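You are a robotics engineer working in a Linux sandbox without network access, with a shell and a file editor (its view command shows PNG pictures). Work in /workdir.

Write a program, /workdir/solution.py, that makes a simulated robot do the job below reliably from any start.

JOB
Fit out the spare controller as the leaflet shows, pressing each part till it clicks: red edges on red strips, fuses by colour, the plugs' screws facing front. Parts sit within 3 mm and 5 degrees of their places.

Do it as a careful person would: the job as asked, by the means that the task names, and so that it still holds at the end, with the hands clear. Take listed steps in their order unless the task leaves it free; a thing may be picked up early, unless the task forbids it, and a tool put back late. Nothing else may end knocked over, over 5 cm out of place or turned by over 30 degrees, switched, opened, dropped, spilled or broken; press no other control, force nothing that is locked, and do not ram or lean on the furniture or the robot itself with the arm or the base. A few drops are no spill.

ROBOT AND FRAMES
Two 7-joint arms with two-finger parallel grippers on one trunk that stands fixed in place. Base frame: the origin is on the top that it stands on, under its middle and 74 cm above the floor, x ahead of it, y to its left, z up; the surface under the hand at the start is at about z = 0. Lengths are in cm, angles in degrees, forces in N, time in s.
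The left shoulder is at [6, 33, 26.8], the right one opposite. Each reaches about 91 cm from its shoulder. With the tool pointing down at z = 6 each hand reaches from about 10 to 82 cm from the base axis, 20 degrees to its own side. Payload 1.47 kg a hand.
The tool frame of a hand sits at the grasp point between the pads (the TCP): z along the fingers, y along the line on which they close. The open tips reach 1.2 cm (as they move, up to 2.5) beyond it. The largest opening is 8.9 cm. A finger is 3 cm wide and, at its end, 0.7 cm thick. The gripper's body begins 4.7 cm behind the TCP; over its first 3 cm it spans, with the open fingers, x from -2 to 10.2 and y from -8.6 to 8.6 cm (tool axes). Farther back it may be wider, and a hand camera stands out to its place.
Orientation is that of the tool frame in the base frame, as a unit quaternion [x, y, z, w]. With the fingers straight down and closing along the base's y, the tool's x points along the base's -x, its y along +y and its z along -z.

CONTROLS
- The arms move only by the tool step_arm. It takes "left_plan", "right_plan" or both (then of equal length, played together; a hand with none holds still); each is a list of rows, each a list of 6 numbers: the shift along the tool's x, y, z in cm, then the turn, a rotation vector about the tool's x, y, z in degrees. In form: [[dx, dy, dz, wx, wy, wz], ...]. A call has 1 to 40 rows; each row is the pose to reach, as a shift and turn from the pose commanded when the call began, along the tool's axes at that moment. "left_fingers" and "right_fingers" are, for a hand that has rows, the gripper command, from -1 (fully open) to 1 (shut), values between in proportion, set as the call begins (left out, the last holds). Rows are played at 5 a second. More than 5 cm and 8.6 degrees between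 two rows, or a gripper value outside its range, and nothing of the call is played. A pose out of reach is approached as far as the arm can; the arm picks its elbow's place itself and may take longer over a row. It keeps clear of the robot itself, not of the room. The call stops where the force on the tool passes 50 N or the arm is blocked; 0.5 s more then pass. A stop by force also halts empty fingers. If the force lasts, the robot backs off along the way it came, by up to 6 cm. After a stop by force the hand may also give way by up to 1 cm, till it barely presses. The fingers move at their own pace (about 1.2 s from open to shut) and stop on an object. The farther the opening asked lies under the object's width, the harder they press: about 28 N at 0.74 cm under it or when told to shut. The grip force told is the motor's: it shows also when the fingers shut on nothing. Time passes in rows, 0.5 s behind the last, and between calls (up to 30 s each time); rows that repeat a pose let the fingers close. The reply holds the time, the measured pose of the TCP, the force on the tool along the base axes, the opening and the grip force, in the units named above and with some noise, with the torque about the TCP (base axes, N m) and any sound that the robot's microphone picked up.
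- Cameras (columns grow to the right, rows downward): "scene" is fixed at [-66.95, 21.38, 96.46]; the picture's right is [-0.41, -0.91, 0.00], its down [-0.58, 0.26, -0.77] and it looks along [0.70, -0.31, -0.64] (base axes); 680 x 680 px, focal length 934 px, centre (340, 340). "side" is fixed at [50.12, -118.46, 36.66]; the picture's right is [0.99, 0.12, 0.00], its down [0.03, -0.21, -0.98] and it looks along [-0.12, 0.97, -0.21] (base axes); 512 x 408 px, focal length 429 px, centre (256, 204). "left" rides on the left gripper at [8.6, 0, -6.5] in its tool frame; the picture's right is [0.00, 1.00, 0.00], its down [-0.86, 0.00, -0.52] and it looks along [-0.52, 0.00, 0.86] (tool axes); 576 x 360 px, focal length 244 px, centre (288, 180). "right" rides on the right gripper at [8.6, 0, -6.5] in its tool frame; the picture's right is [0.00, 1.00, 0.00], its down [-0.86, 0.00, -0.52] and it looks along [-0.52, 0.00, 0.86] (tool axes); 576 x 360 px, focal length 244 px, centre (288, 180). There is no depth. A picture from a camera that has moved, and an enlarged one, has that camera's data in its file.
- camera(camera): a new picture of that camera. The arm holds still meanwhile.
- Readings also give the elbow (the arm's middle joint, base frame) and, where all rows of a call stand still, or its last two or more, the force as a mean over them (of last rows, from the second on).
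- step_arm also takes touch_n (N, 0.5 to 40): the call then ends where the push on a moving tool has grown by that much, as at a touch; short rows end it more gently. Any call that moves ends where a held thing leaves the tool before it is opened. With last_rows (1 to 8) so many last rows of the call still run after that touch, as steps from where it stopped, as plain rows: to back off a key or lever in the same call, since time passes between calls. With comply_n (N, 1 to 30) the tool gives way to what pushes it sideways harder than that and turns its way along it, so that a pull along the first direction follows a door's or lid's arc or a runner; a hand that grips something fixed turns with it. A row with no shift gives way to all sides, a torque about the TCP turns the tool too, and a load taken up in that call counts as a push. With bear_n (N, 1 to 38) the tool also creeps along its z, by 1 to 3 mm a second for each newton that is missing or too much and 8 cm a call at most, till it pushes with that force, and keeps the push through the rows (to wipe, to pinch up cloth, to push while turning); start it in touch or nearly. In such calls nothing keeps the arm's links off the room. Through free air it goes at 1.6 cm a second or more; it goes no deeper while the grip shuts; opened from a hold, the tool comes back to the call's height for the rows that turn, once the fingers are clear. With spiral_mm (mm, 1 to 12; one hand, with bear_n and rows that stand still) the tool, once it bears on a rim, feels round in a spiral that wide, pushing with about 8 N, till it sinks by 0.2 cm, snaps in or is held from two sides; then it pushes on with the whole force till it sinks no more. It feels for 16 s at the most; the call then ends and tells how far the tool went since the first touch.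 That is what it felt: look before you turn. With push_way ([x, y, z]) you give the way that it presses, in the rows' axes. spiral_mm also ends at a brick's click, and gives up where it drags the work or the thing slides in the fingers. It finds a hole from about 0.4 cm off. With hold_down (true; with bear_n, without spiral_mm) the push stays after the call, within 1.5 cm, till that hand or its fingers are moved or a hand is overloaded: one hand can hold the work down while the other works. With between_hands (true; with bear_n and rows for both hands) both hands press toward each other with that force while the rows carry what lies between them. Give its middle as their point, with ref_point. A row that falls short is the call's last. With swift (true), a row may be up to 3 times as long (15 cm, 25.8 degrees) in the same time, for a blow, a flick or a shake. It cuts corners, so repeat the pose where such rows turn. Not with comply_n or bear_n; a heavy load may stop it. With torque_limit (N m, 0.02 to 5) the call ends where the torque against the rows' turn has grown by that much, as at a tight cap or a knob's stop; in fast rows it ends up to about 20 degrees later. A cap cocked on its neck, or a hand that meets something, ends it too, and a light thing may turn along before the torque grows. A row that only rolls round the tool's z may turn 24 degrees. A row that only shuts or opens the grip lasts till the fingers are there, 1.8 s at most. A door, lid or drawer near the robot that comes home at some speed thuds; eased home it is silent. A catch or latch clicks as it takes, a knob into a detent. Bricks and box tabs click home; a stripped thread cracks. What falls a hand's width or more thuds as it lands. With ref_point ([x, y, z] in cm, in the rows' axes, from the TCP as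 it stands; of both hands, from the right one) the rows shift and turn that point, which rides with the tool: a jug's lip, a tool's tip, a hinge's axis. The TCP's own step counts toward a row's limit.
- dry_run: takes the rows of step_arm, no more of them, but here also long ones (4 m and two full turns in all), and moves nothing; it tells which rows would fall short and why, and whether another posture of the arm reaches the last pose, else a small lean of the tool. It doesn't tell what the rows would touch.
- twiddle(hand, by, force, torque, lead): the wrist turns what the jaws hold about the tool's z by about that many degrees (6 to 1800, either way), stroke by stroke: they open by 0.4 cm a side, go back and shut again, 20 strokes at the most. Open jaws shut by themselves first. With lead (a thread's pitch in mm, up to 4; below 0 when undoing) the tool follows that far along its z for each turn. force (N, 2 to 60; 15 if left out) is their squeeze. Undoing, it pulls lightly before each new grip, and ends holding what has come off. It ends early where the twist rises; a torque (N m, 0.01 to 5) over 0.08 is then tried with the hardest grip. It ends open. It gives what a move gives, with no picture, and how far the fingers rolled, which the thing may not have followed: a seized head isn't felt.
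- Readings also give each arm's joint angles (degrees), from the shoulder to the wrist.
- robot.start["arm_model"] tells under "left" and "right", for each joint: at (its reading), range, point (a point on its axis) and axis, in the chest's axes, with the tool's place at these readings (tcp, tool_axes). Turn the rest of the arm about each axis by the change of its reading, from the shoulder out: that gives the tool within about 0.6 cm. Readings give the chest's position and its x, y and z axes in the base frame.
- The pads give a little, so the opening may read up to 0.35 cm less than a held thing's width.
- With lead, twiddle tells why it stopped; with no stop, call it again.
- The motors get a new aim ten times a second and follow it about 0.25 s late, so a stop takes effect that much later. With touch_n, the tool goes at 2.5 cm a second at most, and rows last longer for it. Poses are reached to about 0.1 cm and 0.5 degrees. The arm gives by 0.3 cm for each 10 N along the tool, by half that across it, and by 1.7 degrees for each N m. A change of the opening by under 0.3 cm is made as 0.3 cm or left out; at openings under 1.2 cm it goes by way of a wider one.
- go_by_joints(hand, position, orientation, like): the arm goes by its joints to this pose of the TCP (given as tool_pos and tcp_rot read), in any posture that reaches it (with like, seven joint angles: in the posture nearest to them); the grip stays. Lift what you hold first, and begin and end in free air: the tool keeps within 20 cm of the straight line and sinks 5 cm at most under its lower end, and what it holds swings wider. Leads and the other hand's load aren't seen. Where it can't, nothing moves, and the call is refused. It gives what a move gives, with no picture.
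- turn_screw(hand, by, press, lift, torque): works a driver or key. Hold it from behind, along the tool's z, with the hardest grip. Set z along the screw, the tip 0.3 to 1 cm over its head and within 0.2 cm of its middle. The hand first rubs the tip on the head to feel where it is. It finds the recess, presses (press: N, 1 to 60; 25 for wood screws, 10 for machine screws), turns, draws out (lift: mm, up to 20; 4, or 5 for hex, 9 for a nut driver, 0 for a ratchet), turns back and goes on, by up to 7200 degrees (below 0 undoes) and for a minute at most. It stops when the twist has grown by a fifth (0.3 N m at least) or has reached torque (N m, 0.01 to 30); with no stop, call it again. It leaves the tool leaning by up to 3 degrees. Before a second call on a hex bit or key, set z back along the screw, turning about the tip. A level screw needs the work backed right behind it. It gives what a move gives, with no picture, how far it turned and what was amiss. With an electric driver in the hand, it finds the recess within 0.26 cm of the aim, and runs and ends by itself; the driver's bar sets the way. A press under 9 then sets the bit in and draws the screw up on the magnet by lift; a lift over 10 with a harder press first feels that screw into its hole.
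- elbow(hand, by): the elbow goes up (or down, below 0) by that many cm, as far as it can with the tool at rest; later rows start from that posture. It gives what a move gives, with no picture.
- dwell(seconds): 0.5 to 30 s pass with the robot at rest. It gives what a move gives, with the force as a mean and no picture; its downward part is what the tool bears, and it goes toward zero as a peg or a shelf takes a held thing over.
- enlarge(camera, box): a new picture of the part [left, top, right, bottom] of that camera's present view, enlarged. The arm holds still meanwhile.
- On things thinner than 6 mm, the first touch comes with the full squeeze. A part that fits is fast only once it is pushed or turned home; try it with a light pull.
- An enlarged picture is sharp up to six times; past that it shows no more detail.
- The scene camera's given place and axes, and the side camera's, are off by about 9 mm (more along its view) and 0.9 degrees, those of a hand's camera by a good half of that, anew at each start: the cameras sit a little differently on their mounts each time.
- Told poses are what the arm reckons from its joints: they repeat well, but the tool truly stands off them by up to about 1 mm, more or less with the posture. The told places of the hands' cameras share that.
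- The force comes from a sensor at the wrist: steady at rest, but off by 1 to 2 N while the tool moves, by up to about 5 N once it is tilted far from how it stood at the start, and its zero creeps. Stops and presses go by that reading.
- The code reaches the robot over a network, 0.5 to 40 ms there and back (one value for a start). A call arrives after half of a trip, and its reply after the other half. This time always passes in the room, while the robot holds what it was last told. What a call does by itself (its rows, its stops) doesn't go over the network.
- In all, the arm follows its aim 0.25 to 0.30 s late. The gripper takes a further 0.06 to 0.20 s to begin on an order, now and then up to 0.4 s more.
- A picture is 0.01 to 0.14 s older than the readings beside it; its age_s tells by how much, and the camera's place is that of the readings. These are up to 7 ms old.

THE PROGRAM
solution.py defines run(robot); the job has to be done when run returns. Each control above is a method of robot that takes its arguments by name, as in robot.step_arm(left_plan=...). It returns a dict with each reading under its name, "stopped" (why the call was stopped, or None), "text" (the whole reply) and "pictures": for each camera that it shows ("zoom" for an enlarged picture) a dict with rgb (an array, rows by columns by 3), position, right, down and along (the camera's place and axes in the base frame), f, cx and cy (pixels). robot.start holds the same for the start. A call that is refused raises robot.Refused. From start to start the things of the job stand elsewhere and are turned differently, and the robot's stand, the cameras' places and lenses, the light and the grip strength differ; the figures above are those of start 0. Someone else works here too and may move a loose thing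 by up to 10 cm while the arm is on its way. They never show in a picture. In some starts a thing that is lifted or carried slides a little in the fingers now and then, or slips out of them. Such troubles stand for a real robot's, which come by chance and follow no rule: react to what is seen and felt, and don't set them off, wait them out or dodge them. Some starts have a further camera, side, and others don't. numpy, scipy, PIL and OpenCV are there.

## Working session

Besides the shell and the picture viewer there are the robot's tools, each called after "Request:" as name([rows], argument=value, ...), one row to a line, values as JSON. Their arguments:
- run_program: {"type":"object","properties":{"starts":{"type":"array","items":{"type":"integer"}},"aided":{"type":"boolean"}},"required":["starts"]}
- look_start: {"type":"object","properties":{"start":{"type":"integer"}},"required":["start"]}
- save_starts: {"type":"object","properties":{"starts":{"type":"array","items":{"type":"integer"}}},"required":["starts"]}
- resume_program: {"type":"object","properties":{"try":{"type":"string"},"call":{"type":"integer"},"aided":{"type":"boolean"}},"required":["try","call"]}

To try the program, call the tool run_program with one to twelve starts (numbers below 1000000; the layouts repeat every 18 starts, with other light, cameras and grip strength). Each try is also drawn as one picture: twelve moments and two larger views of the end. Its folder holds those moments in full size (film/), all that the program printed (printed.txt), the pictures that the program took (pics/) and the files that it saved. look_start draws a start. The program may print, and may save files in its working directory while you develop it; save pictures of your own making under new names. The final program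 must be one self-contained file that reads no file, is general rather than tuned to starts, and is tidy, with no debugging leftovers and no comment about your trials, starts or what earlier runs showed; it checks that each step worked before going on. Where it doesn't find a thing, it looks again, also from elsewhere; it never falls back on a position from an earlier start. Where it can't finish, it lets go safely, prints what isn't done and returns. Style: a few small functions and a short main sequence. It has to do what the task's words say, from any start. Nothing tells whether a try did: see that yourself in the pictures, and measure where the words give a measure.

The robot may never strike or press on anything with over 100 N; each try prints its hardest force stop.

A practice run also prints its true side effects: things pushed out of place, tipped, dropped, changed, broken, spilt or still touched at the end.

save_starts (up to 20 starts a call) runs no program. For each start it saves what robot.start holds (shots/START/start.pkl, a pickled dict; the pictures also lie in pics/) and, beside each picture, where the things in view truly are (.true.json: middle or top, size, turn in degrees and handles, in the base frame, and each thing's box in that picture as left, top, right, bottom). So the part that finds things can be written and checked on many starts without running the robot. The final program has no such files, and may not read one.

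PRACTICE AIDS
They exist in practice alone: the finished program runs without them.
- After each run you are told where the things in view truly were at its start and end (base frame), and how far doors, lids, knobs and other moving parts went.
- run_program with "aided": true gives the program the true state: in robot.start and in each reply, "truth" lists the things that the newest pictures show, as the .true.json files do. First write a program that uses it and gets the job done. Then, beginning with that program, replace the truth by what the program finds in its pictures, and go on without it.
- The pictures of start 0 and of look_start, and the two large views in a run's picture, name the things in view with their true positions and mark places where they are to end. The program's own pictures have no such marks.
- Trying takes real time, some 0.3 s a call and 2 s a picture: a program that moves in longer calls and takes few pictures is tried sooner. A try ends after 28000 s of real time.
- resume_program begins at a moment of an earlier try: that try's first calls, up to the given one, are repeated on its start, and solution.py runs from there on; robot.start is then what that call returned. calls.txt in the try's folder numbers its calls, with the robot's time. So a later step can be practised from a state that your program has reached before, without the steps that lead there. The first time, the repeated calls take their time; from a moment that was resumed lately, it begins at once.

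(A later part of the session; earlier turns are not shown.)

```bash
cd /workdir; cat src/h_handling.py
```

```text
# ---------------------------------------------------------------- picking, passing and fitting

STILL = [[0] * 6]


def tilt(tool):
    return np.degrees(np.arccos(np.clip(-tool[2, 2], -1, 1)))


def backed(tool, height):
    """The tool drawn back along its fingers till it is that much higher."""
    return tool @ shift(0, 0, height / tool[2, 2])


def measure(arm, part, pose, spread, views, at_controller):
    """A part's pose, within `spread` along and about the tool's axes: as the first picture shows it, or against the controller."""
    cell, model, pivot = arm.cell, part.model, arm.pose
    pivot[:3, 3] = carry(pose, model.middle)
    hands = [(finger_model(arm.opening), arm.pose) for arm in cell.arms]

    def about(values):
        return pivot @ twist(values) @ inv(pivot)

    def sights(values):
        slide, *errors = values.reshape(-1, 6)
        listed = []
        for view, error in zip(views, errors):
            eye = inv(view.pose) @ about(error)
            part, fingers = (model, eye @ about(slide) @ pose), [(m, eye @ about(slide * [0, 1, 0, 0, 0, 0]) @ p) for m, p in hands]
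            board, *fitted = [(m, eye @ p) for m, p in cell.assembly()]
            listed.append((view, *part, fingers + [board, *fitted] * at_controller))
            listed += [(view, *board, [part, *fingers, *fitted])] * at_controller
        return listed

    looseness = [[.12] * 3 + [.15] * 3 if at_controller or k else [.01] * 6 for k in range(len(views))]
    values, shares = fit(sights, np.r_[spread, np.ravel(looseness)], (30, 18, 10, 5, 3, 3))
    dev.P('track', values.reshape(-1, 6).round(2).tolist(), shares)  # dev
    dev.overlay(sights(values), outline, 'track')  # dev
    return about(values[:6]) @ pose if shares[0] > .3 else None


def track(arm, views, at_controller=False):
    """Brings up to date where the held part sits in the fingers."""
    pose = measure(arm, arm.part, arm.pose @ arm.held, [.3, .15, .15, 1.5, 4, 1.5], views, at_controller)
    if pose is None:
        raise Trouble(f"the {arm.part.name} isn't where it should be in the fingers")
    arm.held = inv(arm.pose) @ pose


def fitting_ways(arm, part, held):
    """The ways for a hand to stand over the part's seat, as (cost, the tool's pose once the part is in, posture)."""
    goals = [arm.cell.board @ seat @ inv(held) for seat in part.seats]
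    ways = arm.options([shift(0, 0, 5.2) @ goal for goal in goals], margin=.8, other=False, opening=3)
    return [(cost, goals[k], q) for cost, k, q in ways[:6] if arm.can_advance(q, goals[k], 4)]


def hands_gap(giver, giver_width, taker, taker_width):
    """The room between the fingers of two hands in these poses; 0 if the grippers' bodies come close."""
    one, two = [(PALM, finger_model(round(width + 1.2, 1), .6)) for width in (giver_width, taker_width)]
    gaps = [[a.distance(carry(inv(giver) @ taker, b.skin(1.5 if b is PALM else .4))).min() for a in one] for b in two]
    return gaps[1][1] * (min(gaps[0] + gaps[1][:1]) > .8)


def taking_grips(giver, part, held, width):
    """The grips by which the other hand can take a part over and fit it, as (cost, grip)."""
    grips = [grip for grip in part.top if hands_gap(inv(held), width, grip.tool @ shift(0, 0, -.25), grip.width) > .35]
    ways = [(grip, fitting_ways(giver.other, part, inv(grip.tool))) for grip in grips]
    return sorted(((grip.cost + way[0][0], grip) for grip, way in ways if way), key=lambda pair: pair[0])


def finger_room(cell, tool, width, cluttered):
    """How much wider than the part the fingers have room to be on the bench; 0 if too little."""
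    for spare in (1.4, 1, .6):
        points = carry(tool, np.vstack([finger_model(round(width + spare, 1), spare / 2 - .2).skin(.35), PALM.skin(1.5)]))
        low = points[points[:, 2] < 7]
        if low[:, 2].min() > -.3 and not cluttered(low) and all(model.distance(carry(inv(pose), low)).min() > .12 for model, pose in cell.assembly()):
            return spare
    return 0


def pinch(points, tips):
    """The middle and width of what fingers with their tips at a pose close on; None if a small error would change that."""
    x, y, z = carry(inv(tips), points).T
    surely, maybe = y[(abs(x) < 1.3) & (z < -.12)], y[(abs(x) < 1.8) & (z < .15)]
    if len(surely) and np.ptp(maybe) - np.ptp(surely) < .2 and 1 < np.ptp(maybe) < FULL_OPENING - 2:
        return (maybe.max() + maybe.min()) / 2, np.ptp(maybe)
    return None


def loose_grips(part, pose):
    """Grips that only serve to shift a part: across any level axis, leaning, off its middle or high up."""
    middle, points, grips = carry(pose, part.model.middle), carry(pose, part.model.skin(.15)), []
    usual = [abs(grip.tool[:3, 1]).argmax() for grip in part.top + part.low]
    level = [axis for axis in range(3) if abs(pose[2, axis]) < .3]
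    heights = {max(0, middle[2] - .8), max(0, points[:, 2].max() - .9)}
    for axis, lean, cant, aside, height in itertools.product(level, row(7, 18), (0, 15, -15), row(7, .6), heights):
        tips = shift(*middle[:2], 0) @ turn("z", heading(pose[:3, axis]) + 90) @ shift(aside, 0, 0) @ turn("x", cant) @ turn("y", lean) @ DOWN
        tips = shift(0, 0, height + 1.55 * abs(tips[2, 0]) + (part.model.size[axis] / 2 + 1) * abs(tips[2, 1])) @ tips
        centre, width = pinch(points, tips) or (0, 0)
        if width:
            cost = abs(lean) / 25 + abs(cant) / 8 + abs(aside + np.sin(np.radians(lean))) + (axis not in usual) + (height - min(heights))
            grips += [Grip(inv(pose) @ tips @ shift(0, centre, -tip_length(width)) @ turn("z", flip), width, cost) for flip in (0, 180)]
    return grips


def picking_ways(cell, part, pose, cluttered, grips):
    """The ways to pick a part up by one of the grips, as (cost, arm, grip, opening, posture), the best first."""
    spares = [finger_room(cell, pose @ grip.tool, grip.width, cluttered) for grip in grips]
    roomy = [(grip, grip.width + spare, grip.cost + 2 * (1.4 - spare)) for grip, spare in zip(grips, spares) if spare]
    if not roomy:
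        return []
    (grips, openings, costs), ways = zip(*roomy), []
    for arm in cell.arms:
        postures = {}
        for cost, k, q in arm.options([backed(pose @ grip.tool, LIFT) for grip in grips], costs, .8, False, min(openings)):
            if k not in postures and len(postures) < 8 and arm.can_advance(q, pose @ grips[k].tool, openings[k]):
                postures[k] = cost, q
        for k, (cost, q) in postures.items():
            grip, held = grips[k], inv(grips[k].tool)
            onward = fitting_ways(arm, part, held) if grip in part.top else taking_grips(arm, part, held, grip.width) if grip in part.low else [[0]]
            ways += [(cost + way[0], arm, grip, openings[k], q) for way in onward[:1]]
    return sorted(ways, key=lambda way: way[0])


def grasp(arm, part, pose, grip):
    """From above the grip, checks that the part is still there, goes down, shuts the fingers on it and lifts it."""
    arm.move(backed(pose @ grip.tool, 4.5))
    view = arm.picture(carry(pose, part.model.middle), 1.5 + 1.5 * norm(part.model.size))
    dev.keep(view, 'hover', part=part.name, pose=pose)  # dev
    others = [(finger_model(arm.opening), arm.pose), arm.cell.assembly()[0]]
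    seen, share = settle([view], part.model, pose, [.2, .2, .03, 1, 1, 3], others, (20, 10, 5, 3, 3))
    dev.P('hover', arm.side, untwist(inv(pose) @ seen).round(2), 'share %.2f' % share, 'tilt %.0f' % tilt(arm.pose))  # dev
    if share < .33:
        raise Trouble(f"the {part.name} is no longer where it was")
    lowest = carry(seen @ grip.tool, finger_model(grip.width).corners)[:, 2].min()
    tool = shift(0, 0, max(0, -lowest)) @ seen @ grip.tool
    arm.line_up(backed(tool, 2.5))
    if lowest < .12:
        arm.move(backed(tool, -.35), pace=.25, touch_n=2)
        dev.P('table at', carry(arm.pose, finger_model(arm.opening).corners)[:, 2].min())  # dev
        arm.move(shift(0, 0, .07) @ arm.target)
    else:
        arm.move(tool, pace=.5, touch_n=4)
    if norm((tool - arm.pose)[:3, 3]) > .4:
        raise Trouble(f"the fingers met something beside the {part.name}")
    arm.fingers(0)
    dev.P('grasp', arm.opening, grip.width, arm.read('finger_force'), arm.read('wrist_force'))  # dev
    if abs(arm.opening - grip.width + .1) > (.3 if grip in part.top + part.low else .35 * grip.width):
        arm.fingers(grip.width + .7)
        raise Trouble(f"the fingers missed the {part.name}")
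    arm.part, arm.held = part, inv(arm.pose) @ seen
    arm.cell.forget(carry(seen, part.model.middle))
    arm.move(backed(arm.target, LIFT), pace=1.5)


def free_places(arm, radius):
    """Places on the bench, handy for both arms, that lay bare that far round."""
    cell = arm.cell
    grid = np.moveaxis(np.mgrid[0:70, -60:60, 0:1][:, :, :, 0], 0, -1).astype(float)
    room = ndimage.distance_transform_edt(bare(cell.views, grid))[::3, ::3].ravel()
    places = grid[::3, ::3].reshape(-1, 3)
    for sighting in cell.sightings:
        room = np.minimum(room, norm(places - sighting.place, axis=1) - 1)
    room = np.minimum(room, np.min([model.distance(carry(inv(pose), places + [0, 0, 10])) - 5 for model, pose in cell.tall], 0))
    awkward = sum(abs(norm(places - hand.base, axis=1) - 42) ** 2 / 200 for hand in cell.arms) + np.maximum(0, radius + 3 - room)
    return [places[k] for k in np.argsort(awkward) if room[k] > radius][:12]


def put_down(arm, former=None):
    """Sets the held part down on a free place: lying as in its former pose, or else as suits the hand."""
    cell, part = arm.cell, arm.part
    rests = part.rests if former is None else [shift(*-carry(former, part.model.middle)[:2], 0) @ former]
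    tool = min((rest @ inv(arm.held) for rest in rests), key=tilt)
    radius = norm(part.model.size[:2]) / 2 + 2.5
    for place in free_places(arm, radius):
        goals = [shift(*place) @ turn("z", angle) @ tool for angle in range(0, 360, 30)]
        ways = arm.options([shift(0, 0, LIFT) @ goal for goal in goals], other=False)
        goal = next((goals[k] for _, k, q in ways[:6] if arm.can_advance(q, goals[k], arm.opening + 1.5) and arm.go(q)), None)
        if goal is None:
            continue
        view = arm.picture()
        disc = place + np.array([p for p in itertools.product(row(9, radius / 4), row(9, radius / 4), [0]) if norm(p) <= radius])
        hand = [(m, inv(view.pose) @ p) for m, p in ((finger_model(arm.opening), arm.pose), (part.model.hull, arm.pose @ arm.held))]
        shown = cast(hand, view.rays(view.project(disc)))[0] > 100
        dev.P('put down', place, (view.lookup(~view.bench, disc) & shown).sum(), shown.sum())  # dev
        if (view.lookup(~view.bench, disc) & shown).sum() > 4:
            continue
        arm.move(shift(0, 0, 2) @ goal)
        arm.move(shift(0, 0, -.7) @ goal, pace=.3, touch_n=2.5)
        arm.part = None
        arm.fingers(min(arm.opening + 1.5, FULL_OPENING))
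        arm.move(backed(arm.target, LIFT), pace=1.5)
        cell.expect(part, place)
        return
    raise Trouble(f"there is no place to put the {part.name} down")


def take(part, pose, ways):
    """Picks the part up in the first of the ways that a hand can get to. Returns that arm and its grip, or None."""
    dev.P('ways', ['%.1f %s %s %.1f' % (c, a.side[0], 'top' if g in part.top else 'low' if g in part.low else 'loose', o - g.width) for c, a, g, o, q in ways][:4])  # dev
    for _, arm, grip, opening, posture in ways[:8]:
        arm.fingers(opening)
        if arm.go(posture):
            grasp(arm, part, pose, grip)
            return arm, grip
    return None, None


def relocate(cell, part, pose, cluttered):
    """Moves a part to a free place."""
    arm, _ = take(part, pose, picking_ways(cell, part, pose, cluttered, loose_grips(part, pose)))
    if arm is None:
        raise Trouble(f"no hand can get at the {part.name}")
    put_down(arm, pose)


def pick(cell, part):
    """Picks the part up so that it can be fitted; if it lies badly for that, moves it to a better place first."""
    for _ in range(4):
        pose, cluttered = locate(cell, part)
        grips = [grip for grip in part.top + part.low if tilt(pose @ grip.tool) < 33]
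        arm, grip = take(part, pose, picking_ways(cell, part, pose, cluttered, grips))
        if arm:
            return arm if grip in part.top else hand_over(arm)
        relocate(cell, part, pose, cluttered)
    raise Trouble(f"the {part.name} doesn't come to lie well")


def meetings(giver, grip):
    """Postures in which the hands can pass the held part, as (cost, giver's posture, taker's posture), the best first."""
    cell, taker, rng = giver.cell, giver.other, np.random.default_rng(0)
    poses = np.tile(np.eye(4), (6000, 1, 1))
    poses[:, :3, :3] = Rotation.from_quat(rng.normal(size=(6000, 4))).as_matrix()
    poses[:, :3, 3] = rng.uniform((18, -22, 10), (42, 22, 16), (6000, 3))
    costs = np.maximum(0, 16 - norm(poses[:, :2, 3] - cell.board[:2, 3], axis=1)) / 8 + poses[:, 2, 3] / 10
    tools = poses @ inv(giver.held), poses @ grip.tool @ shift(0, 0, -3.5)
    for arm, tool in zip((giver, taker), tools):
        easy = tool[:, :3, 3] - arm.base - [0, 0, 45]
        costs += 3 * (1 - (tool[:, :3, 2] * easy).sum(1) / norm(easy, axis=1))
    found = []
    for chosen in np.argsort(costs)[:160].reshape(4, -1):
        for cost, k, q in giver.options(tools[0][chosen], costs[chosen], 2, other=False):
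            if len(found) < 4 and all(chosen[k] != way[3] for way in found):
                found += [(cost + extra, q, p, chosen[k]) for extra, _, p in taker.options([tools[1][chosen[k]]], other=q, opening=grip.width + 1.2)[:1]
                          if taker.can_advance(p, poses[chosen[k]] @ grip.tool, 4)]
        if found:
            break
    return sorted(found, key=lambda way: way[0])


def hand_over(giver):
    """Passes the held part to the other hand, which takes it by its top; returns that arm."""
    taker, part, width = giver.other, giver.part, giver.opening
    for _, grip in taking_grips(giver, part, giver.held, width):
        taker.fingers(grip.width + 1.2)
        if any(giver.go(q) and taker.travel(p) for _, q, p, _ in meetings(giver, grip)):
            break
    else:
        raise Trouble(f"the hands find no way to pass the {part.name}")
    middle = carry(giver.pose @ giver.held, part.model.middle)
    track(giver, [arm.picture(middle, 2.5 + norm(part.model.size)) for arm in (taker, giver)])
    shallower = [grip.tool @ shift(0, 0, -back) for back in (0, .1, .2, .3, .4)]
    tool = next((tool for tool in shallower if hands_gap(inv(giver.held), width, tool, grip.width) > .18), None)
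    if tool is None:
        raise Trouble(f"too little of the {part.name} stands out of the fingers")
    pose = giver.pose @ giver.held
    taker.move(pose @ tool @ shift(0, 0, -1.6))
    taker.move(pose @ tool, pace=.4, touch_n=3)
    if norm((pose @ tool - taker.pose)[:3, 3]) > .25:
        raise Trouble("the hands met")
    held = inv(taker.pose) @ pose
    taker.fingers(0)
    dev.P('take', taker.opening, grip.width, taker.read('wrist_force'), giver.read('wrist_force'), untwist(inv(grip.tool) @ tool))  # dev
    if abs(taker.opening - grip.width + .1) > .3:
        raise Trouble(f"the other hand missed the {part.name}")
    taker.part, taker.held, giver.part = part, held, None
    giver.fingers(width + 1.2)
    giver.move(giver.target @ shift(0, 0, -6), pace=1.5)
    return taker
```

```bash
cd /workdir; cat src/i_fitting.py; cat dev.py build.py off.py; cat brief.sh show.sh o.sh ck.py; cat exp/e40.py
```

```text
# ---------------------------------------------------------------- fitting a part

def watch(arm, spot):
    """Brings the other hand's camera to where it sees the seat from the side. Returns the arms that see it."""
    sides = heading(arm.pose[:3, 0]) + np.array([0, 30, -30, 55, -55, 125, -125, 150, -150])
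    arm.other.fingers(FULL_OPENING)
    return [arm, arm.other] if arm.other.aim(spot, 28, (35, 42), sides, rolls=(0, 90, 180, 270)) else [arm]


def bear(arm, force, **options):
    """Pushes straight down, giving way to the sides unless told otherwise. Returns the tool's height."""
    arm.step(STILL * 7, bear_n=force, push_way=(-arm.pose[2, :3]).tolist(), **options or dict(comply_n=1))
    dev.P('  bear', force, options, untwist(inv(arm.cell.board) @ arm.pose @ (arm.held if arm.part else np.eye(4)))[:3].round(2), arm.read('wrist_force'), 't=%.0f' % arm.cell.state['time'])  # dev
    return arm.pose[2, 3]


def press(arm, forces):
    """Pushes harder and harder till the part clicks, then once more. False if it doesn't click."""
    for force in forces:
        bear(arm, force)
        if arm.cell.clicked:
            bear(arm, force)
            break
    return arm.cell.clicked


def seat_views(eyes, part, seat):
    spot = carry(seat, part.model.middle * [1, 1, 0] + [0, 0, part.depth + .45])
    return [eye.picture(spot, 3 + norm(part.model.size)) for eye in eyes]


def enter(arm, eyes, seat):
    """Lines the held part up over its seat and works it in. Raises Trouble if it stays on the rim."""
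    part = arm.part
    rim = shift(0, 0, part.depth) @ seat
    for spiral in (2, 3, 4):
        for _ in range(2):
            arm.move(shift(0, 0, .45) @ rim @ inv(arm.held))
            track(arm, seat_views(eyes, part, seat), at_controller=True)
        dev.checkpoint(arm.cell, part, 'hover')  # dev
        tool = rim @ inv(arm.held)
        arm.line_up(shift(0, 0, .2) @ tool)
        dev.P('lined', untwist(inv(seat) @ arm.pose @ arm.held).round(2), 'rim', part.depth, 'seat', untwist(inv(arm.cell.board) @ seat)[:3])  # dev
        bear(arm, 5)
        if bear(arm, 15) > tool[2, 3] - .13 and not arm.cell.clicked:
            bear(arm, 11, spiral_mm=spiral)
            bear(arm, 15)
        if arm.pose[2, 3] < tool[2, 3] - .13 or arm.cell.clicked:
            return
        arm.rise(1)
    raise Trouble(f"the {part.name} doesn't go into its socket")


def press_on_top(arm, part, pose):
    """Presses with the shut fingers on the part, where it stands highest."""
    pad = max(carry(pose, part.pads), key=lambda point: point[2])
    tool = shift(*pad) @ turn("z", heading(arm.pose[:3, 1]) - 90) @ DOWN @ shift(0, 0, -tip_length(0))
    arm.fingers(0)
    arm.line_up(shift(0, 0, 1) @ tool)
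    arm.move(shift(0, 0, -.5) @ tool, pace=.2, touch_n=3)
    press(arm, (22,) if arm.cell.clicked else (15, 22, 28, 33, 38))
    bear(arm, 2)
    arm.rise(5)
    arm.fingers(FULL_OPENING / 2 + 1)


def drive_home(arm, eyes, part, seat):
    """Looks at a part that the hand has left in its socket, and presses it till it has clicked and sits flush."""
    for tries_left in (3, 2, 1, 0):
        pose = measure(arm, part, shift(0, 0, .3 * part.depth * (not arm.cell.clicked)) @ seat, [.05, .05, .2, 3, 3, 1], seat_views(eyes, part, seat), True)
        if pose is None:
            break
        proud = (carry(pose, part.model.corners) - carry(seat, part.model.corners))[:, 2].max()
        dev.P('seated', untwist(inv(seat) @ pose).round(2), 'proud %.2f' % proud, arm.cell.clicked)  # dev
        if arm.cell.clicked and proud < .17 or proud > part.depth + .2 or not tries_left:
            break
        press_on_top(arm, part, pose)
    dev.P('FITTED', part.name, arm.cell.clicked, 't=%.0f' % arm.cell.state['time'])  # dev
    part.fitted = arm.cell.clicked
    if not part.fitted:
        part.left_at = pose
        raise Trouble(f"the {part.name} didn't click")


def fit_part(arm):
    """Takes the held part to its seat and presses it till it clicks."""
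    cell, part = arm.cell, arm.part
    goal = next((goal for _, goal, posture in fitting_ways(arm, part, arm.held) if arm.go(posture)), None)
    if goal is None:
        raise Trouble(f"the hand finds no way to the seat of the {part.name}")
    seat, cell.clicked = goal @ arm.held, False
    track(arm, [arm.picture(carry(arm.pose @ arm.held, part.model.middle), 3 + norm(part.model.size))])
    arm.move(shift(0, 0, part.depth + 1.5) @ seat @ inv(arm.held))
    eyes = watch(arm, carry(seat, part.model.middle * [1, 1, 0] + [0, 0, part.depth + .45]))
    enter(arm, eyes, seat)
    press(arm, (15,) if cell.clicked else (20, 24))
    bear(arm, 2)
    arm.part = None
    arm.fingers(arm.opening + 1)
    arm.rise(5)
    drive_home(arm, eyes, part, seat)


# ---------------------------------------------------------------- the job

def clear_hands(cell):
    """Gets the hands out of a step that failed, and sets down what they hold."""
    for arm in sorted(cell.arms, key=lambda arm: arm.part is not None):
        if not arm.part:
            arm.fingers(min(arm.opening + 1, FULL_OPENING))
        if arm.pose[2, 3] < LIFT + 3 and tilt(arm.pose) < 50:
            arm.rise()
        elif not arm.part and arm.other.part and norm((arm.pose - arm.other.pose)[:3, 3]) < 12:
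            arm.move(arm.target @ shift(0, 0, -5))
        if arm.part:
            put_down(arm)


def uncover(cell, bridge):
    """Moves the fan bridge away if it stands astride the controller or right beside it."""
    pose, cluttered = locate(cell, bridge)
    if CONTROLLER.hull.distance(carry(inv(cell.board) @ pose, bridge.model.skin(1)) * [1, 1, 0]).min() < 1:
        relocate(cell, bridge, pose, cluttered)


def install(cell, part):
    fit_part(pick(cell, part))


def persist(step, cell, part):
    """Does a step with a part; starts it over after a mishap."""
    for cell.setbacks in range(6):
        try:
            if cell.setbacks:
                clear_hands(cell)
            return step(cell, part)
        except Trouble as trouble:
            print(f"{part.name}: {trouble}")
            dev.P('TROUBLE', part.name, trouble, 't=%.0f' % cell.state['time'])  # dev
    raise Trouble(f"the {part.name} could not be handled")


def run(robot):
    cell = Cell(robot)
    try:
        survey(cell)
        persist(uncover, cell, next(part for part in cell.parts if part.name == "fan bridge"))
        for part in cell.parts:
            dev.checkpoint(cell, part)  # dev
            persist(install, cell, part)
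    except Trouble as trouble:
        print(f"Stopped: {trouble}. Not fitted:", ", ".join(part.name for part in cell.parts if not part.fitted))
    finally:  # dev
        dev.save(board=cell.board)  # dev
    try:
        clear_hands(cell)
        for arm in cell.arms:
            arm.park()
    except Trouble as trouble:
        print(f"While leaving: {trouble}")
import pickle,numpy as np,time,os
from PIL import Image
np.set_printoptions(precision=3,suppress=True,linewidth=200)
_f=None
TW=100
views=[]
def P(*a):
    global _f
    if _f is None: _f=open('dbg.txt','a')
    print(*a,file=_f,flush=True)
def keep(v,tag,**k):
    views.append(dict(tag=tag,rgb=v.rgb,f=v.f,centre=v.centre,told=v.told,tool=v.tool,side=v.arm.side,mount=v.arm.mount.copy(),opening=v.arm.opening,
                      joints={a.side:a.joints for a in v.arm.cell.arms},truth=v.arm.cell.state.get('truth'),**k))
    return v
def save(name='views.pkl',**k): pickle.dump(dict(views=views,**k),open(name,'wb'))
def img(name,rgb): Image.fromarray(np.asarray(rgb,np.uint8)).save(name)
ncalls=0
last=[]
def trace(name,a,r):
    global ncalls;ncalls+=1
    extra=[l for l in r['text'].splitlines() if not l.startswith(('left','right','chest','time','truth','picture','Picture','stops so far')) and 'changed by as much' not in l] if name in('step_arm','go_by_joints') else []
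    if extra: P('   ~',name,'#%d t=%.1f'%(ncalls,r['time']),[e[:TW] for e in extra])
    if 'passed its limit' in r['text'] or 'blocked' in r['text']:
        P('   BUMP',{k:np.round(v,1).tolist() if not isinstance(v,str) else v for k,v in a.items() if 'plan' not in k},[(k,r[k]) for k in r if 'joint' in k or 'tool_pos' in k or 'wrist_force' in k])
_n=0
def overlay(sights,outline,tag):
    global _n
    ims={}
    for v,m,T,o in sights:
        im=ims.setdefault(id(v),v.rgb.copy())
        for q in outline(v,m,T,o,4)[1]: im[int(round(q[1])),int(round(q[0]))]=(255,0,255)
    _n+=1
    for k,im in enumerate(ims.values()): img('o%03d_%s_%d.png'%(_n,tag,k),im)
    P('   [o%03d]'%_n)

def checkpoint(cell,part,tag=''):
    if not tag: P('=====',part.name,'t=%.1f'%cell.state['time'],'cpu %.0f'%time.process_time())
    rel=cell.tall[1][0]
    if not os.path.exists('field.npy'): np.save('field.npy',rel.field.astype(np.float16))
    st={k:v for k,v in cell.start.items() if k not in('pictures','truth')}
    st['pictures']={k:dict(f=v['f'],shape=v['rgb'].shape) for k,v in cell.start['pictures'].items() if k in('left','right')}
    pickle.dump(dict(start=st,board=cell.board,arms=[(a.mount,a.balance,a.target,a.held,cell.parts.index(a.part) if a.part else None) for a in cell.arms],fitted=[p.fitted for p in cell.parts],
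        sightings=[tuple(s) for s in cell.sightings],time=cell.state['time'],ncalls=ncalls),open('ck%02d%s.pkl'%(cell.parts.index(part),tag),'wb'))
def restore(G,robot,path):
    d=pickle.load(open('/workdir/runs/'+path+'.pkl','rb'));run='/workdir/runs/'+path.split('/')[0]
    st=dict(d['start']);pics={k:dict(f=v['f'],rgb=np.zeros(v['shape'])) for k,v in st['pictures'].items()}
    st.update(robot.start);st['pictures']=pics;robot.start=st
    cell=G['Cell'](robot);cell.board=d['board']
    global ncalls;ncalls=d['ncalls']
    rel=object.__new__(G['Relief']);rel.field=np.load(run+'/field.npy').astype(float);cell.tall.append((rel,cell.board))
    for p,f in zip(cell.parts,d['fitted']): p.fitted=f
    for a,(m,b,t,h,k) in zip(cell.arms,d['arms']): a.mount,a.balance,a.target,a.held,a.part=m,b,t,h,None if k is None else cell.parts[k]
    cell.sightings=[G['Sighting'](*s) for s in d['sightings']]
    for r in pickle.load(open(run+'/views.pkl','rb'))['views']:
        if r['tag']=='survey' and len(cell.views)<30:
            t=r['told'];cell.views.append(G['View'](dict(rgb=r['rgb'],f=r['f'],cx=r['centre'][0]+.5,cy=r['centre'][1]+.5,position=t[:3,3],right=t[:3,0],down=t[:3,1],along=t[:3,2]),cell.arms[r['side']=='right']))
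            views.append(r)
    return cell
import sys,glob,re
# python3 build.py [final] [extra files]
args=sys.argv[1:]
final='final' in args
extra=[a for a in args if a!='final']
files=sorted(glob.glob('/workdir/src/*.py'))+extra
text='\n\n\n'.join(open(f).read().strip('\n') for f in files)+'\n'
if final:
    text=''.join(l for l in text.splitlines(True) if not l.rstrip().endswith('# dev'))
else:
    text=text.replace('from scipy.spatial.transform import Rotation\n','from scipy.spatial.transform import Rotation\nimport sys; sys.path.insert(0,"/workdir"); import dev\n',1)
open('/workdir/solution.py','w').write(text)
compile(text,'solution.py','exec')
print(len(text.splitlines()),'lines')
# offline helpers: load the built pieces and saved views
import glob,pickle,sys,types,numpy as np,cv2
sys.path.insert(0,'/workdir')
import dev
from mont import mont
exec('\n\n'.join(open(f).read() for f in sorted(glob.glob('/workdir/src/*.py'))),globals())
def load(path,start=None,tag=None):
    d=pickle.load(open(path if path.endswith('pkl') else path+'/views.pkl','rb'))
    s=int(path.split('start')[-1].split('/')[0])%18
    st=pickle.load(open(f'/workdir/shots/{s}/start.pkl','rb'))
    cell=Cell(types.SimpleNamespace(start=st))
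    out=[]
    for r in d['views']:
        if tag and r['tag']!=tag: continue
        arm=cell.arms[r['side']=='right'];arm.mount=r['mount']
        cell.state[arm.side+'_tool_pos']=r['tool'][:3,3];cell.state[arm.side+'_tcp_rot']=Rotation.from_matrix(r['tool'][:3,:3]).as_quat()
        cell.state[arm.side+'_opening']=r['opening']
        for k,q in r['joints'].items(): cell.state[k+'_joint angles']=q
        t=r['told']
        v=View(dict(rgb=r['rgb'],f=r['f'],cx=r['centre'][0]+.5,cy=r['centre'][1]+.5,position=t[:3,3],right=t[:3,0],down=t[:3,1],along=t[:3,2]),arm)
        v.rec=r;out.append(v)
    return cell,out,d
def draw(v,m,T,others=(),im=None,col=(255,0,255),sp=3,world=True):
    im=v.rgb.copy() if im is None else im
    if world: T=inv(v.pose)@T;others=[(a,inv(v.pose)@b) for a,b in others]
    for p in outline(v,m,T,others,sp)[1]: im[int(round(p[1])),int(round(p[0]))]=col
    return im
def world(path='010_start0'):
    d=pickle.load(open(f'/workdir/runs/{path}/setup.pkl','rb'))
    st=dict(d['start']);cell=Cell(types.SimpleNamespace(start=st))
    cell.board=d['board'];cell.tall+=[(Model(m),p) for m,p in d['walls'][1:]]
    return cell
def back(path):
    cell=dev.restore(globals(),types.SimpleNamespace(start={}),path)
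    recs=pickle.load(open('/workdir/runs/'+path.split('/')[0]+'/views.pkl','rb'))['views']
    return cell,recs
def view_of(cell,r):
    arm=cell.arms[r['side']=='right']
    cell.state[arm.side+'_tool_pos']=r['tool'][:3,3];cell.state[arm.side+'_tcp_rot']=Rotation.from_matrix(r['tool'][:3,:3]).as_quat()
    cell.state[arm.side+'_opening']=r['opening']
    for k,q in r['joints'].items(): cell.state[k+'_joint angles']=q
    t=r['told']
    return View(dict(rgb=r['rgb'],f=r['f'],cx=r['centre'][0]+.5,cy=r['centre'][1]+.5,position=t[:3,3],right=t[:3,0],down=t[:3,1],along=t[:3,2]),arm)
dev.P=print
#!/bin/bash
# brief.sh RUNPREFIX : one line per start + troubles
for d in /workdir/runs/$1_*; do echo "## $(basename $d) fitted $(grep -c '^FITTED.*True' $d/dbg.txt) spirals $(grep -c 'spiral_mm' $d/dbg.txt) putdowns $(grep -c '^put down' $d/dbg.txt)"; grep -e '^TROUBLE' -e BUMP -e '^FLIP' -e 'thud' -e 'left the tool' -e '^lookout' $d/dbg.txt | cut -c1-${W:-170} | uniq -w 60 | head -${N:-12}; grep -A12 Traceback $d/printed.txt | tail -6; done
#!/bin/bash
# show.sh RUN [from-pattern]
grep -v -e '  guess' -e '\[o[0-9]' -e '^calib' -e '^ \[' -e '^resid' -e 'stopped in row' /workdir/runs/$1/dbg.txt | cut -c1-${W:-190}
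tail -15 /workdir/runs/$1/printed.txt
#!/bin/bash
cd /workdir; export OMP_NUM_THREADS=1 OPENBLAS_NUM_THREADS=1; PYTHONPATH=$PYTHONPATH:/workdir python3 "$@"
import pickle,glob,sys
for f in sorted(glob.glob('/workdir/runs/%s/ck*.pkl'%sys.argv[1])):
    d=pickle.load(open(f,'rb'));print(f.split('/')[-1][:-4],d.get('ncalls'),'t=%.0f'%d['time'],end='; ')
def run(robot):
    cell = dev.restore(globals(), robot, '035_start13/ck06')
    part = cell.parts[5]; part.fitted=False; cell.clicked=True
    seat = cell.board @ part.seats[0]
    arm = min(cell.arms,key=lambda a:norm((a.pose-seat)[:3,3]))
    arm.rise(-2)
    def look():
        pose = measure(arm, part, seat, [.05, .05, .2, 3, 3, 1], seat_views([arm,arm.other], part, seat), True)
        tr=cell.state['truth'];tr=tr['things'] if isinstance(tr,dict) else tr
        dev.P('SEAT',cell.state['time'],untwist(inv(seat) @ pose).round(2),[x for x in tr if x['name']=='processor board'])
        return pose
    for k in range(4):
        pose=look();cell.call('dwell',seconds=12)
    press_on_top(arm,part,pose)
    for k in range(4):
        look();cell.call('dwell',seconds=20)
```

```bash
cd /workdir; ls runs | tr '\n' ' '; echo; for d in runs/03[3-8]*; do n=$(grep -c -e 'slipped out' -e 'left the tool' $d/dbg.txt 2>/dev/null); m=$(grep -c -e 'no longer where' $d/dbg.txt 2>/dev/null); echo "$(basename $d) slips $n moved $m fitted $(grep -c '^FITTED.*True' $d/dbg.txt 2>/dev/null)"; done; df -h /workdir | tail -1; free -m
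```

```text
002_start2 003_start2 004_start2 005_start2 006_start1 007_start1 008_start0 009_start0 010_start0 011_start0 012_start0 013_start0 014_start0 015_start0 016_start0 017_start0 018_start0 019_start0 020_start0 021_start0 022_start0 023_start0 024_start0 024_start10 024_start2 025_start0 026_start0 027_start10 028_start0 029_start0 030_start0 031_start0 032_start0 033_start1 033_start3 033_start4 033_start5 033_start6 033_start7 033_start8 033_start9 034_start0 034_start10 034_start11 034_start12 034_start13 034_start14 034_start15 034_start16 034_start17 034_start2 035_start0 035_start13 035_start15 035_start6 035_start7 035_start8 036_start13 037_start13 038_start19 038_start21 038_start22 038_start23 038_start27 038_start28 038_start29 038_start30 038_start32 038_start34 038_start35 
033_start1 slips 0 moved 0 fitted 0
033_start3 slips 0 moved 0 fitted 0
033_start4 slips 0 moved 0 fitted 0
033_start5 slips 0 moved 0 fitted 0
033_start6 slips 0 moved 0 fitted 0
033_start7 slips 0 moved 0 fitted 0
033_start8 slips 0 moved 0 fitted 0
033_start9 slips 0 moved 0 fitted 0
034_start0 slips 0 moved 0 fitted 0
034_start10 slips 0 moved 0 fitted 0
034_start11 slips 0 moved 0 fitted 0
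034_start12 slips 0 moved 0 fitted 0
034_start13 slips 0 moved 0 fitted 0
034_start14 slips 0 moved 0 fitted 0
034_start15 slips 0 moved 0 fitted 0
034_start16 slips 0 moved 0 fitted 0
034_start17 slips 0 moved 0 fitted 0
034_start2 slips 0 moved 0 fitted 0
035_start0 slips 0 moved 0 fitted 14
035_start13 slips 3 moved 0 fitted 14
035_start15 slips 1 moved 0 fitted 14
035_start6 slips 0 moved 0 fitted 12
035_start7 slips 0 moved 0 fitted 8
035_start8 slips 0 moved 0 fitted 14
036_start13 slips 0 moved 0 fitted 1
037_start13 slips 0 moved 0 fitted 0
038_start19 slips 0 moved 0 fitted 5
038_start21 slips 0 moved 1 fitted 12
038_start22 slips 0 moved 1 fitted 14
038_start23 slips 0 moved 0 fitted 14
038_start27 slips 2 moved 0 fitted 11
038_start28 slips 8 moved 0 fitted 11
038_start29 slips 0 moved 1 fitted 14
038_start30 slips 0 moved 0 fitted 14
038_start32 slips 0 moved 1 fitted 14
038_start34 slips 0 moved 0 fitted 14
038_start35 slips 0 moved 0 fitted 14
/dev/vda        252G  6.7G   75G   9% /
               total        used        free      shared  buff/cache   available
Mem:            3984         339        3473          13         393        3645
Swap:              0           0           0
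```

View /workdir/start0/pics/000_scene.png

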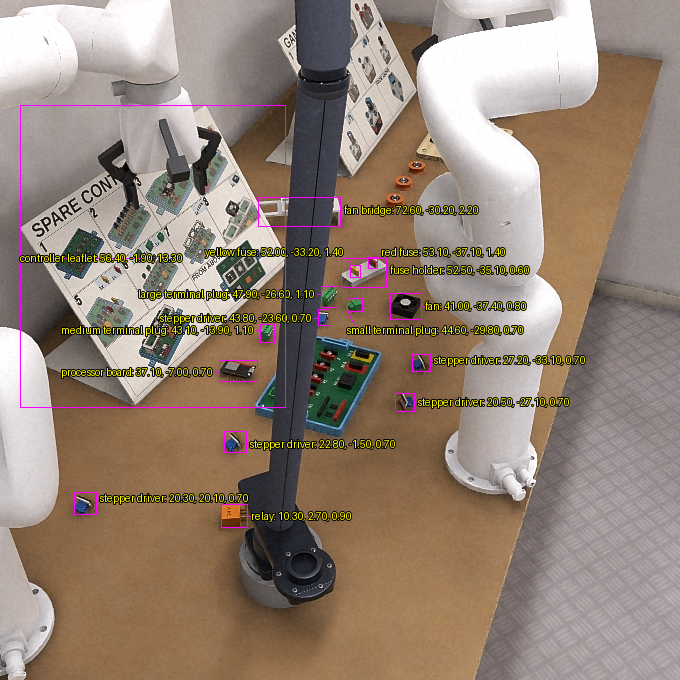

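```bash
cd /workdir; W=150 ./show.sh 038_start28 | grep -v -e '^  bear' -e '^track' -e '^lined' -e '^table at' -e '^hover' -e '^grasp' -e '^take' | head -150
```

```text
board [ 28.602 -13.058   0.034   0.073   0.043 -90.121]
inspect right [ 33.3 -14.1   1. ] fan bridge quality 0.30 t=79
inspect right [ 33.3 -14.1   1. ] fan bridge quality 0.15 t=83
inspect left [ 22.3 -14.6   1. ] fan bridge quality 0.02 t=91
inspect left [ 22.3 -14.6   1. ] fan bridge quality 0.01 t=96
inspect right [ 28.5 -10.6   1. ] fan bridge quality 0.18 t=105
inspect right [ 28.5 -10.6   1. ] fan bridge quality 0.13 t=109
inspect right [ 47.7 -42.4   1. ] fan bridge quality 0.81 t=113
===== stepper driver 1 t=113.0 cpu 29
inspect right [ 41.3 -16.3   1. ] stepper driver 1 quality 0.77 t=117
ways ['1.8 r low 1.4', '2.4 l low 1.4', '2.5 l low 1.4', '3.4 l low 1.4']
   ~ step_arm #141 t=185.5 ['the left tool went since the first touch: [-0.02, 0.02, -0.03]']
   ~ step_arm #144 t=191.4 ['heard: snap']
seated [ 0.01  0.01  0.03  0.54  0.28 -0.31] proud 0.04 True
FITTED stepper driver 1 True t=198
===== stepper driver 2 t=198.2 cpu 41
inspect right [39.8 -9.3  1. ] stepper driver 2 quality 0.68 t=207
ways ['1.9 r low 1.4', '1.9 l low 1.4', '3.0 l low 1.4', '3.1 r low 1.4']
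   ~ go_by_joints #179 t=245.6 ['stopped (left hand): the held thing left the tool; the commanded pose is now the measured one']
TROUBLE stepper driver 2 the stepper driver 2 slipped out of the fingers t=246
inspect right [30.8 -7.6  1. ] stepper driver 2 quality 0.77 t=257
ways []
ways []
TROUBLE stepper driver 2 no hand can get at the stepper driver 2 t=257
inspect left [35.7  7.1  1. ] stepper driver 2 quality 0.81 t=285
ways ['3.4 l low 1.4', '3.7 r low 1.4', '3.8 l low 1.4', '3.9 l low 1.4']
   ~ step_arm #234 t=345.3 ['heard: snap']
seated [ 0.    0.01  0.02 -0.11 -0.01  0.08] proud 0.02 True
FITTED stepper driver 2 True t=352
===== stepper driver 3 t=351.9 cpu 81
inspect right [9.8 0.2 1. ] stepper driver 3 quality 0.66 t=361
ways []
ways ['2.8 r loose 1.4', '3.1 l loose 1.4', '3.4 r loose 1.4', '3.4 r loose 1.4']
put down [27.  6.  0.] 0 19
inspect right [27.3  6.5  1. ] stepper driver 3 quality 0.85 t=396
ways ['2.3 l low 1.4', '2.7 r low 1.4', '2.9 l low 1.4', '3.3 r low 1.4']
REFUSED left [ 41.2 -15.    4.5 157.6  26.2  35.1  88.8] [ 42.365 -10.685   3.954 159.757   6.343 -11.598  17.073]
   ~ step_arm #319 t=482.3 ['heard: snap']
seated [-0.02  0.02  0.07  0.03 -2.12 -0.1 ] proud 0.10 True
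FITTED stepper driver 3 True t=491
===== stepper driver 4 t=491.2 cpu 105
inspect right [24.2 20.6  1. ] stepper driver 4 quality 0.68 t=501
ways ['2.5 r low 1.4', '3.0 r low 1.4', '3.4 r low 1.4', '3.9 r low 1.4']
   ~ step_arm #376 t=566.8 ['heard: snap']
seated [ 0.    0.02  0.02 -0.04  0.39 -0.25] proud 0.02 True
FITTED stepper driver 4 True t=573
===== stepper driver 5 t=573.4 cpu 121
inspect right [30.1 -3.7  1. ] stepper driver 5 quality 0.36 t=584
inspect right [30.1 -3.7  1. ] stepper driver 5 quality 0.16 t=590
inspect right [ 39.7 -15.5   1. ] stepper driver 5 quality 0.76 t=598
ways ['1.7 r low 1.4', '2.1 l low 1.4', '2.9 r low 1.4', '3.3 l low 1.4']
   ~ go_by_joints #428 t=637.2 ['heard: thud', 'stopped (left hand): the held thing left the tool; the commanded pose is now the measured one']
TROUBLE stepper driver 5 the stepper driver 5 slipped out of the fingers t=637
inspect right [ 32.  -16.2   1. ] stepper driver 5 quality 0.13 t=647
inspect right [ 32.  -16.2   1. ] stepper driver 5 quality 0.13 t=653
inspect right [ 36.2 -34.1   1. ] stepper driver 5 quality 0.71 t=662
ways ['3.4 r low 1.4', '3.7 r low 1.4', '4.3 r low 1.4', '4.8 l low 1.4']
REFUSED right [ -6.5 -14.4  -3.8 154.6  16.6  47.9  53.6] [ 23.746  -2.418  14.06  153.928  37.578 -14.762  -6.558]
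REFUSED right [ 10.6  -8.4   3.  154.2  26.5  16.7  23.7] [ 23.746  -2.418  14.06  153.928  37.578 -14.762  -6.558]
   ~ step_arm #499 t=750.0 ['the left tool went since the first touch: [-0.01, 0.0, -0.02]']
   ~ step_arm #502 t=755.9 ['heard: snap']
seated [ 0.02  0.02  0.02  0.46 -1.2   0.14] proud 0.04 True
FITTED stepper driver 5 True t=762
===== processor board t=762.5 cpu 163
inspect right [ 14.9 -39.2   1. ] fan quality 0.84 t=781
inspect left [44.4 15.   1. ] processor board quality 0.86 t=788
ways ['0.7 l top 1.4', '1.6 r top 1.4', '2.1 r top 1.4', '2.3 r top 1.4']
   ~ step_arm #551 t=830.0 ['heard: snap']
seated [ 0.01 -0.02  0.01 -0.47  0.09 -0.52] proud 0.02 True
FITTED processor board True t=836
===== relay t=836.4 cpu 183
inspect left [44.6  0.9  1. ] relay quality 0.91 t=844
ways ['1.8 r low 1.4', '1.9 r low 1.4', '2.2 l low 1.4', '2.7 l low 1.4']
seated [ 0.   -0.    0.45  0.32 -1.06 -0.08] proud 0.47 False
   BUMP {'bear_n': 28, 'push_way': [-0.0, -0.0, 1.0], 'comply_n': 1} [('left_tool_pos', [24.57, -13.91, 7.07]), ('left_wrist_force', [1.4, 0.4, 0.5]),
seated [-0.03 -0.03  0.01 -0.77 -0.03 -0.18] proud 0.03 True
FITTED relay True t=950
===== red fuse t=949.5 cpu 200
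inspect right [ 37.4 -39.    1. ] red fuse quality 0.94 t=960
ways []
ways ['2.1 r loose 1.4', '2.4 r loose 0.6', '3.0 r loose 0.6', '3.0 r loose 1.4']
put down [27.  6.  0.] 0 49
inspect right [27.5  5.6  1. ] red fuse quality 0.96 t=993
ways ['1.9 r low 1.4', '2.4 l low 1.4', '3.1 r low 1.4', '3.5 l low 1.4']
TROUBLE red fuse the other hand missed the red fuse t=1020
put down [27.  6.  0.] 0 49
inspect right [27.1  5.7  1. ] red fuse quality 0.95 t=1040
ways ['2.5 r low 1.4', '2.9 l low 1.4', '3.8 l low 1.4', '4.0 r low 1.4']
   ~ step_arm #730 t=1096.6 ['heard: snap']
seated [-0.03  0.04  0.04  0.27  0.24  0.19] proud 0.05 True
FITTED red fuse True t=1105
===== yellow fuse t=1105.1 cpu 219
inspect left [ 20.7 -26.9   1. ] yellow fuse quality 0.70 t=1117
ways ['3.1 l low 1.4', '3.1 l low 1.4', '4.3 r low 1.4', '4.3 r low 1.4']
   ~ step_arm #790 t=1183.4 ['heard: snap']
seated [ 0.02 -0.03  0.04 -0.12  0.23 -0.1 ] proud 0.04 True
FITTED yellow fuse True t=1190
===== 3-pole plug t=1190.0 cpu 231
inspect right [ 30.9 -28.    1. ] 4-pole plug quality 0.92 t=1199
inspect right [ 43.1 -27.8   1. ] 6-pole plug quality 0.73 t=1208
inspect right [ 40.4 -35.5   1. ] 4-pole plug quality 0.75 t=1218
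TROUBLE 3-pole plug the 3-pole plug is nowhere to be found t=1277
inspect right [ 30.9 -28.    1. ] 4-pole plug quality 0.93 t=1284
inspect right [ 40.4 -35.5   1. ] 4-pole plug quality 0.73 t=1294
inspect right [ 43.1 -27.8   1. ] 6-pole plug quality 0.80 t=1303
TROUBLE 3-pole plug the 3-pole plug is nowhere to be found t=1403
inspect right [ 30.8 -28.    1. ] 4-pole plug quality 0.93 t=1415
inspect right [ 43.1 -27.8   1. ] 6-pole plug quality 0.82 t=1434
inspect right [ 40.3 -35.5   1. ] 4-pole plug quality 0.71 t=1457
TROUBLE 3-pole plug the 3-pole plug is nowhere to be found t=1554
inspect right [ 30.8 -28.    1. ] 4-pole plug quality 0.94 t=1564
inspect right [ 40.3 -35.5   1. ] 4-pole plug quality 0.80 t=1574
inspect right [ 43.1 -27.8   1. ] 6-pole plug quality 0.95 t=1587
TROUBLE 3-pole plug the 3-pole plug is nowhere to be found t=1677
inspect right [ 30.8 -28.    1. ] 4-pole plug quality 0.93 t=1686
inspect right [ 43.1 -27.8   1. ] 6-pole plug quality 0.85 t=1697
inspect right [ 40.4 -35.5   1. ] 3-pole plug quality 0.71 t=1708
ways ['3.4 r low 1.4', '5.1 r low 1.4']
REFUSED left [ 44.1  23.8   4.3 116.4 103.   35.7 110.2] [ 48.725  12.344   7.155 117.078  52.077  32.414 -14.872]
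   ~ step_arm #1261 t=1790.9 ['heard: snap']
seated [-0.01 -0.01  0.03  0.06  0.41  0.35] proud 0.03 True
FITTED 3-pole plug True t=1798
===== 4-pole plug t=1798.3 cpu 450
inspect right [ 30.8 -28.    1. ] 4-pole plug quality 0.94 t=1811
ways ['2.2 r low 1.4', '3.0 l low 1.4', '3.2 r low 1.4', '3.5 l low 1.4']
TROUBLE 4-pole plug the 4-pole plug slipped out of the fingers t=1829
inspect right [ 43.1 -27.8   1. ] 6-pole plug quality 0.95 t=1841
inspect right [ 34.1 -25.    1. ] 4-pole plug quality 0.75 t=1849
ways ['2.5 l low 1.4', '2.6 r low 1.4', '3.6 r low 1.4', '4.7 l low 1.4']
   ~ step_arm #1345 t=1939.7 ['heard: snap']
seated [ 0.01  0.04  0.07  5.55 -0.1   0.07] proud 0.13 True
FITTED 4-pole plug True t=1947
===== 6-pole plug t=1946.8 cpu 478
inspect right [ 43.1 -27.8   1. ] 6-pole plug quality 0.81 t=1959
ways ['1.9 r low 1.4', '3.1 r low 1.4']
   ~ go_by_joints #1384 t=2005.8 ['stopped (left hand): the held thing left the tool; the commanded pose is now the measured one']
TROUBLE 6-pole plug the 6-pole plug slipped out of the fingers t=2006
inspect right [ 29.3 -11.3   1. ] 6-pole plug quality 0.19 t=2019
inspect right [ 29.3 -11.3   1. ] 6-pole plug quality 0.19 t=2026
TROUBLE 6-pole plug the 6-pole plug is nowhere to be found t=2108
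TROUBLE 6-pole plug the 6-pole plug is nowhere to be found t=2195
TROUBLE 6-pole plug the 6-pole plug is nowhere to be found t=2283
TROUBLE 6-pole plug the 6-pole plug is nowhere to be found t=2376
TROUBLE 6-pole plug the 6-pole plug is nowhere to be found t=2471
stepper driver 2: no hand can get at the stepper driver 2
stepper driver 5: the stepper driver 5 slipped out of the fingers
red fuse: the other hand missed the red fuse
3-pole plug: the 3-pole plug is nowhere to be found
3-pole plug: the 3-pole plug is nowhere to be found
3-pole plug: the 3-pole plug is nowhere to be found
```

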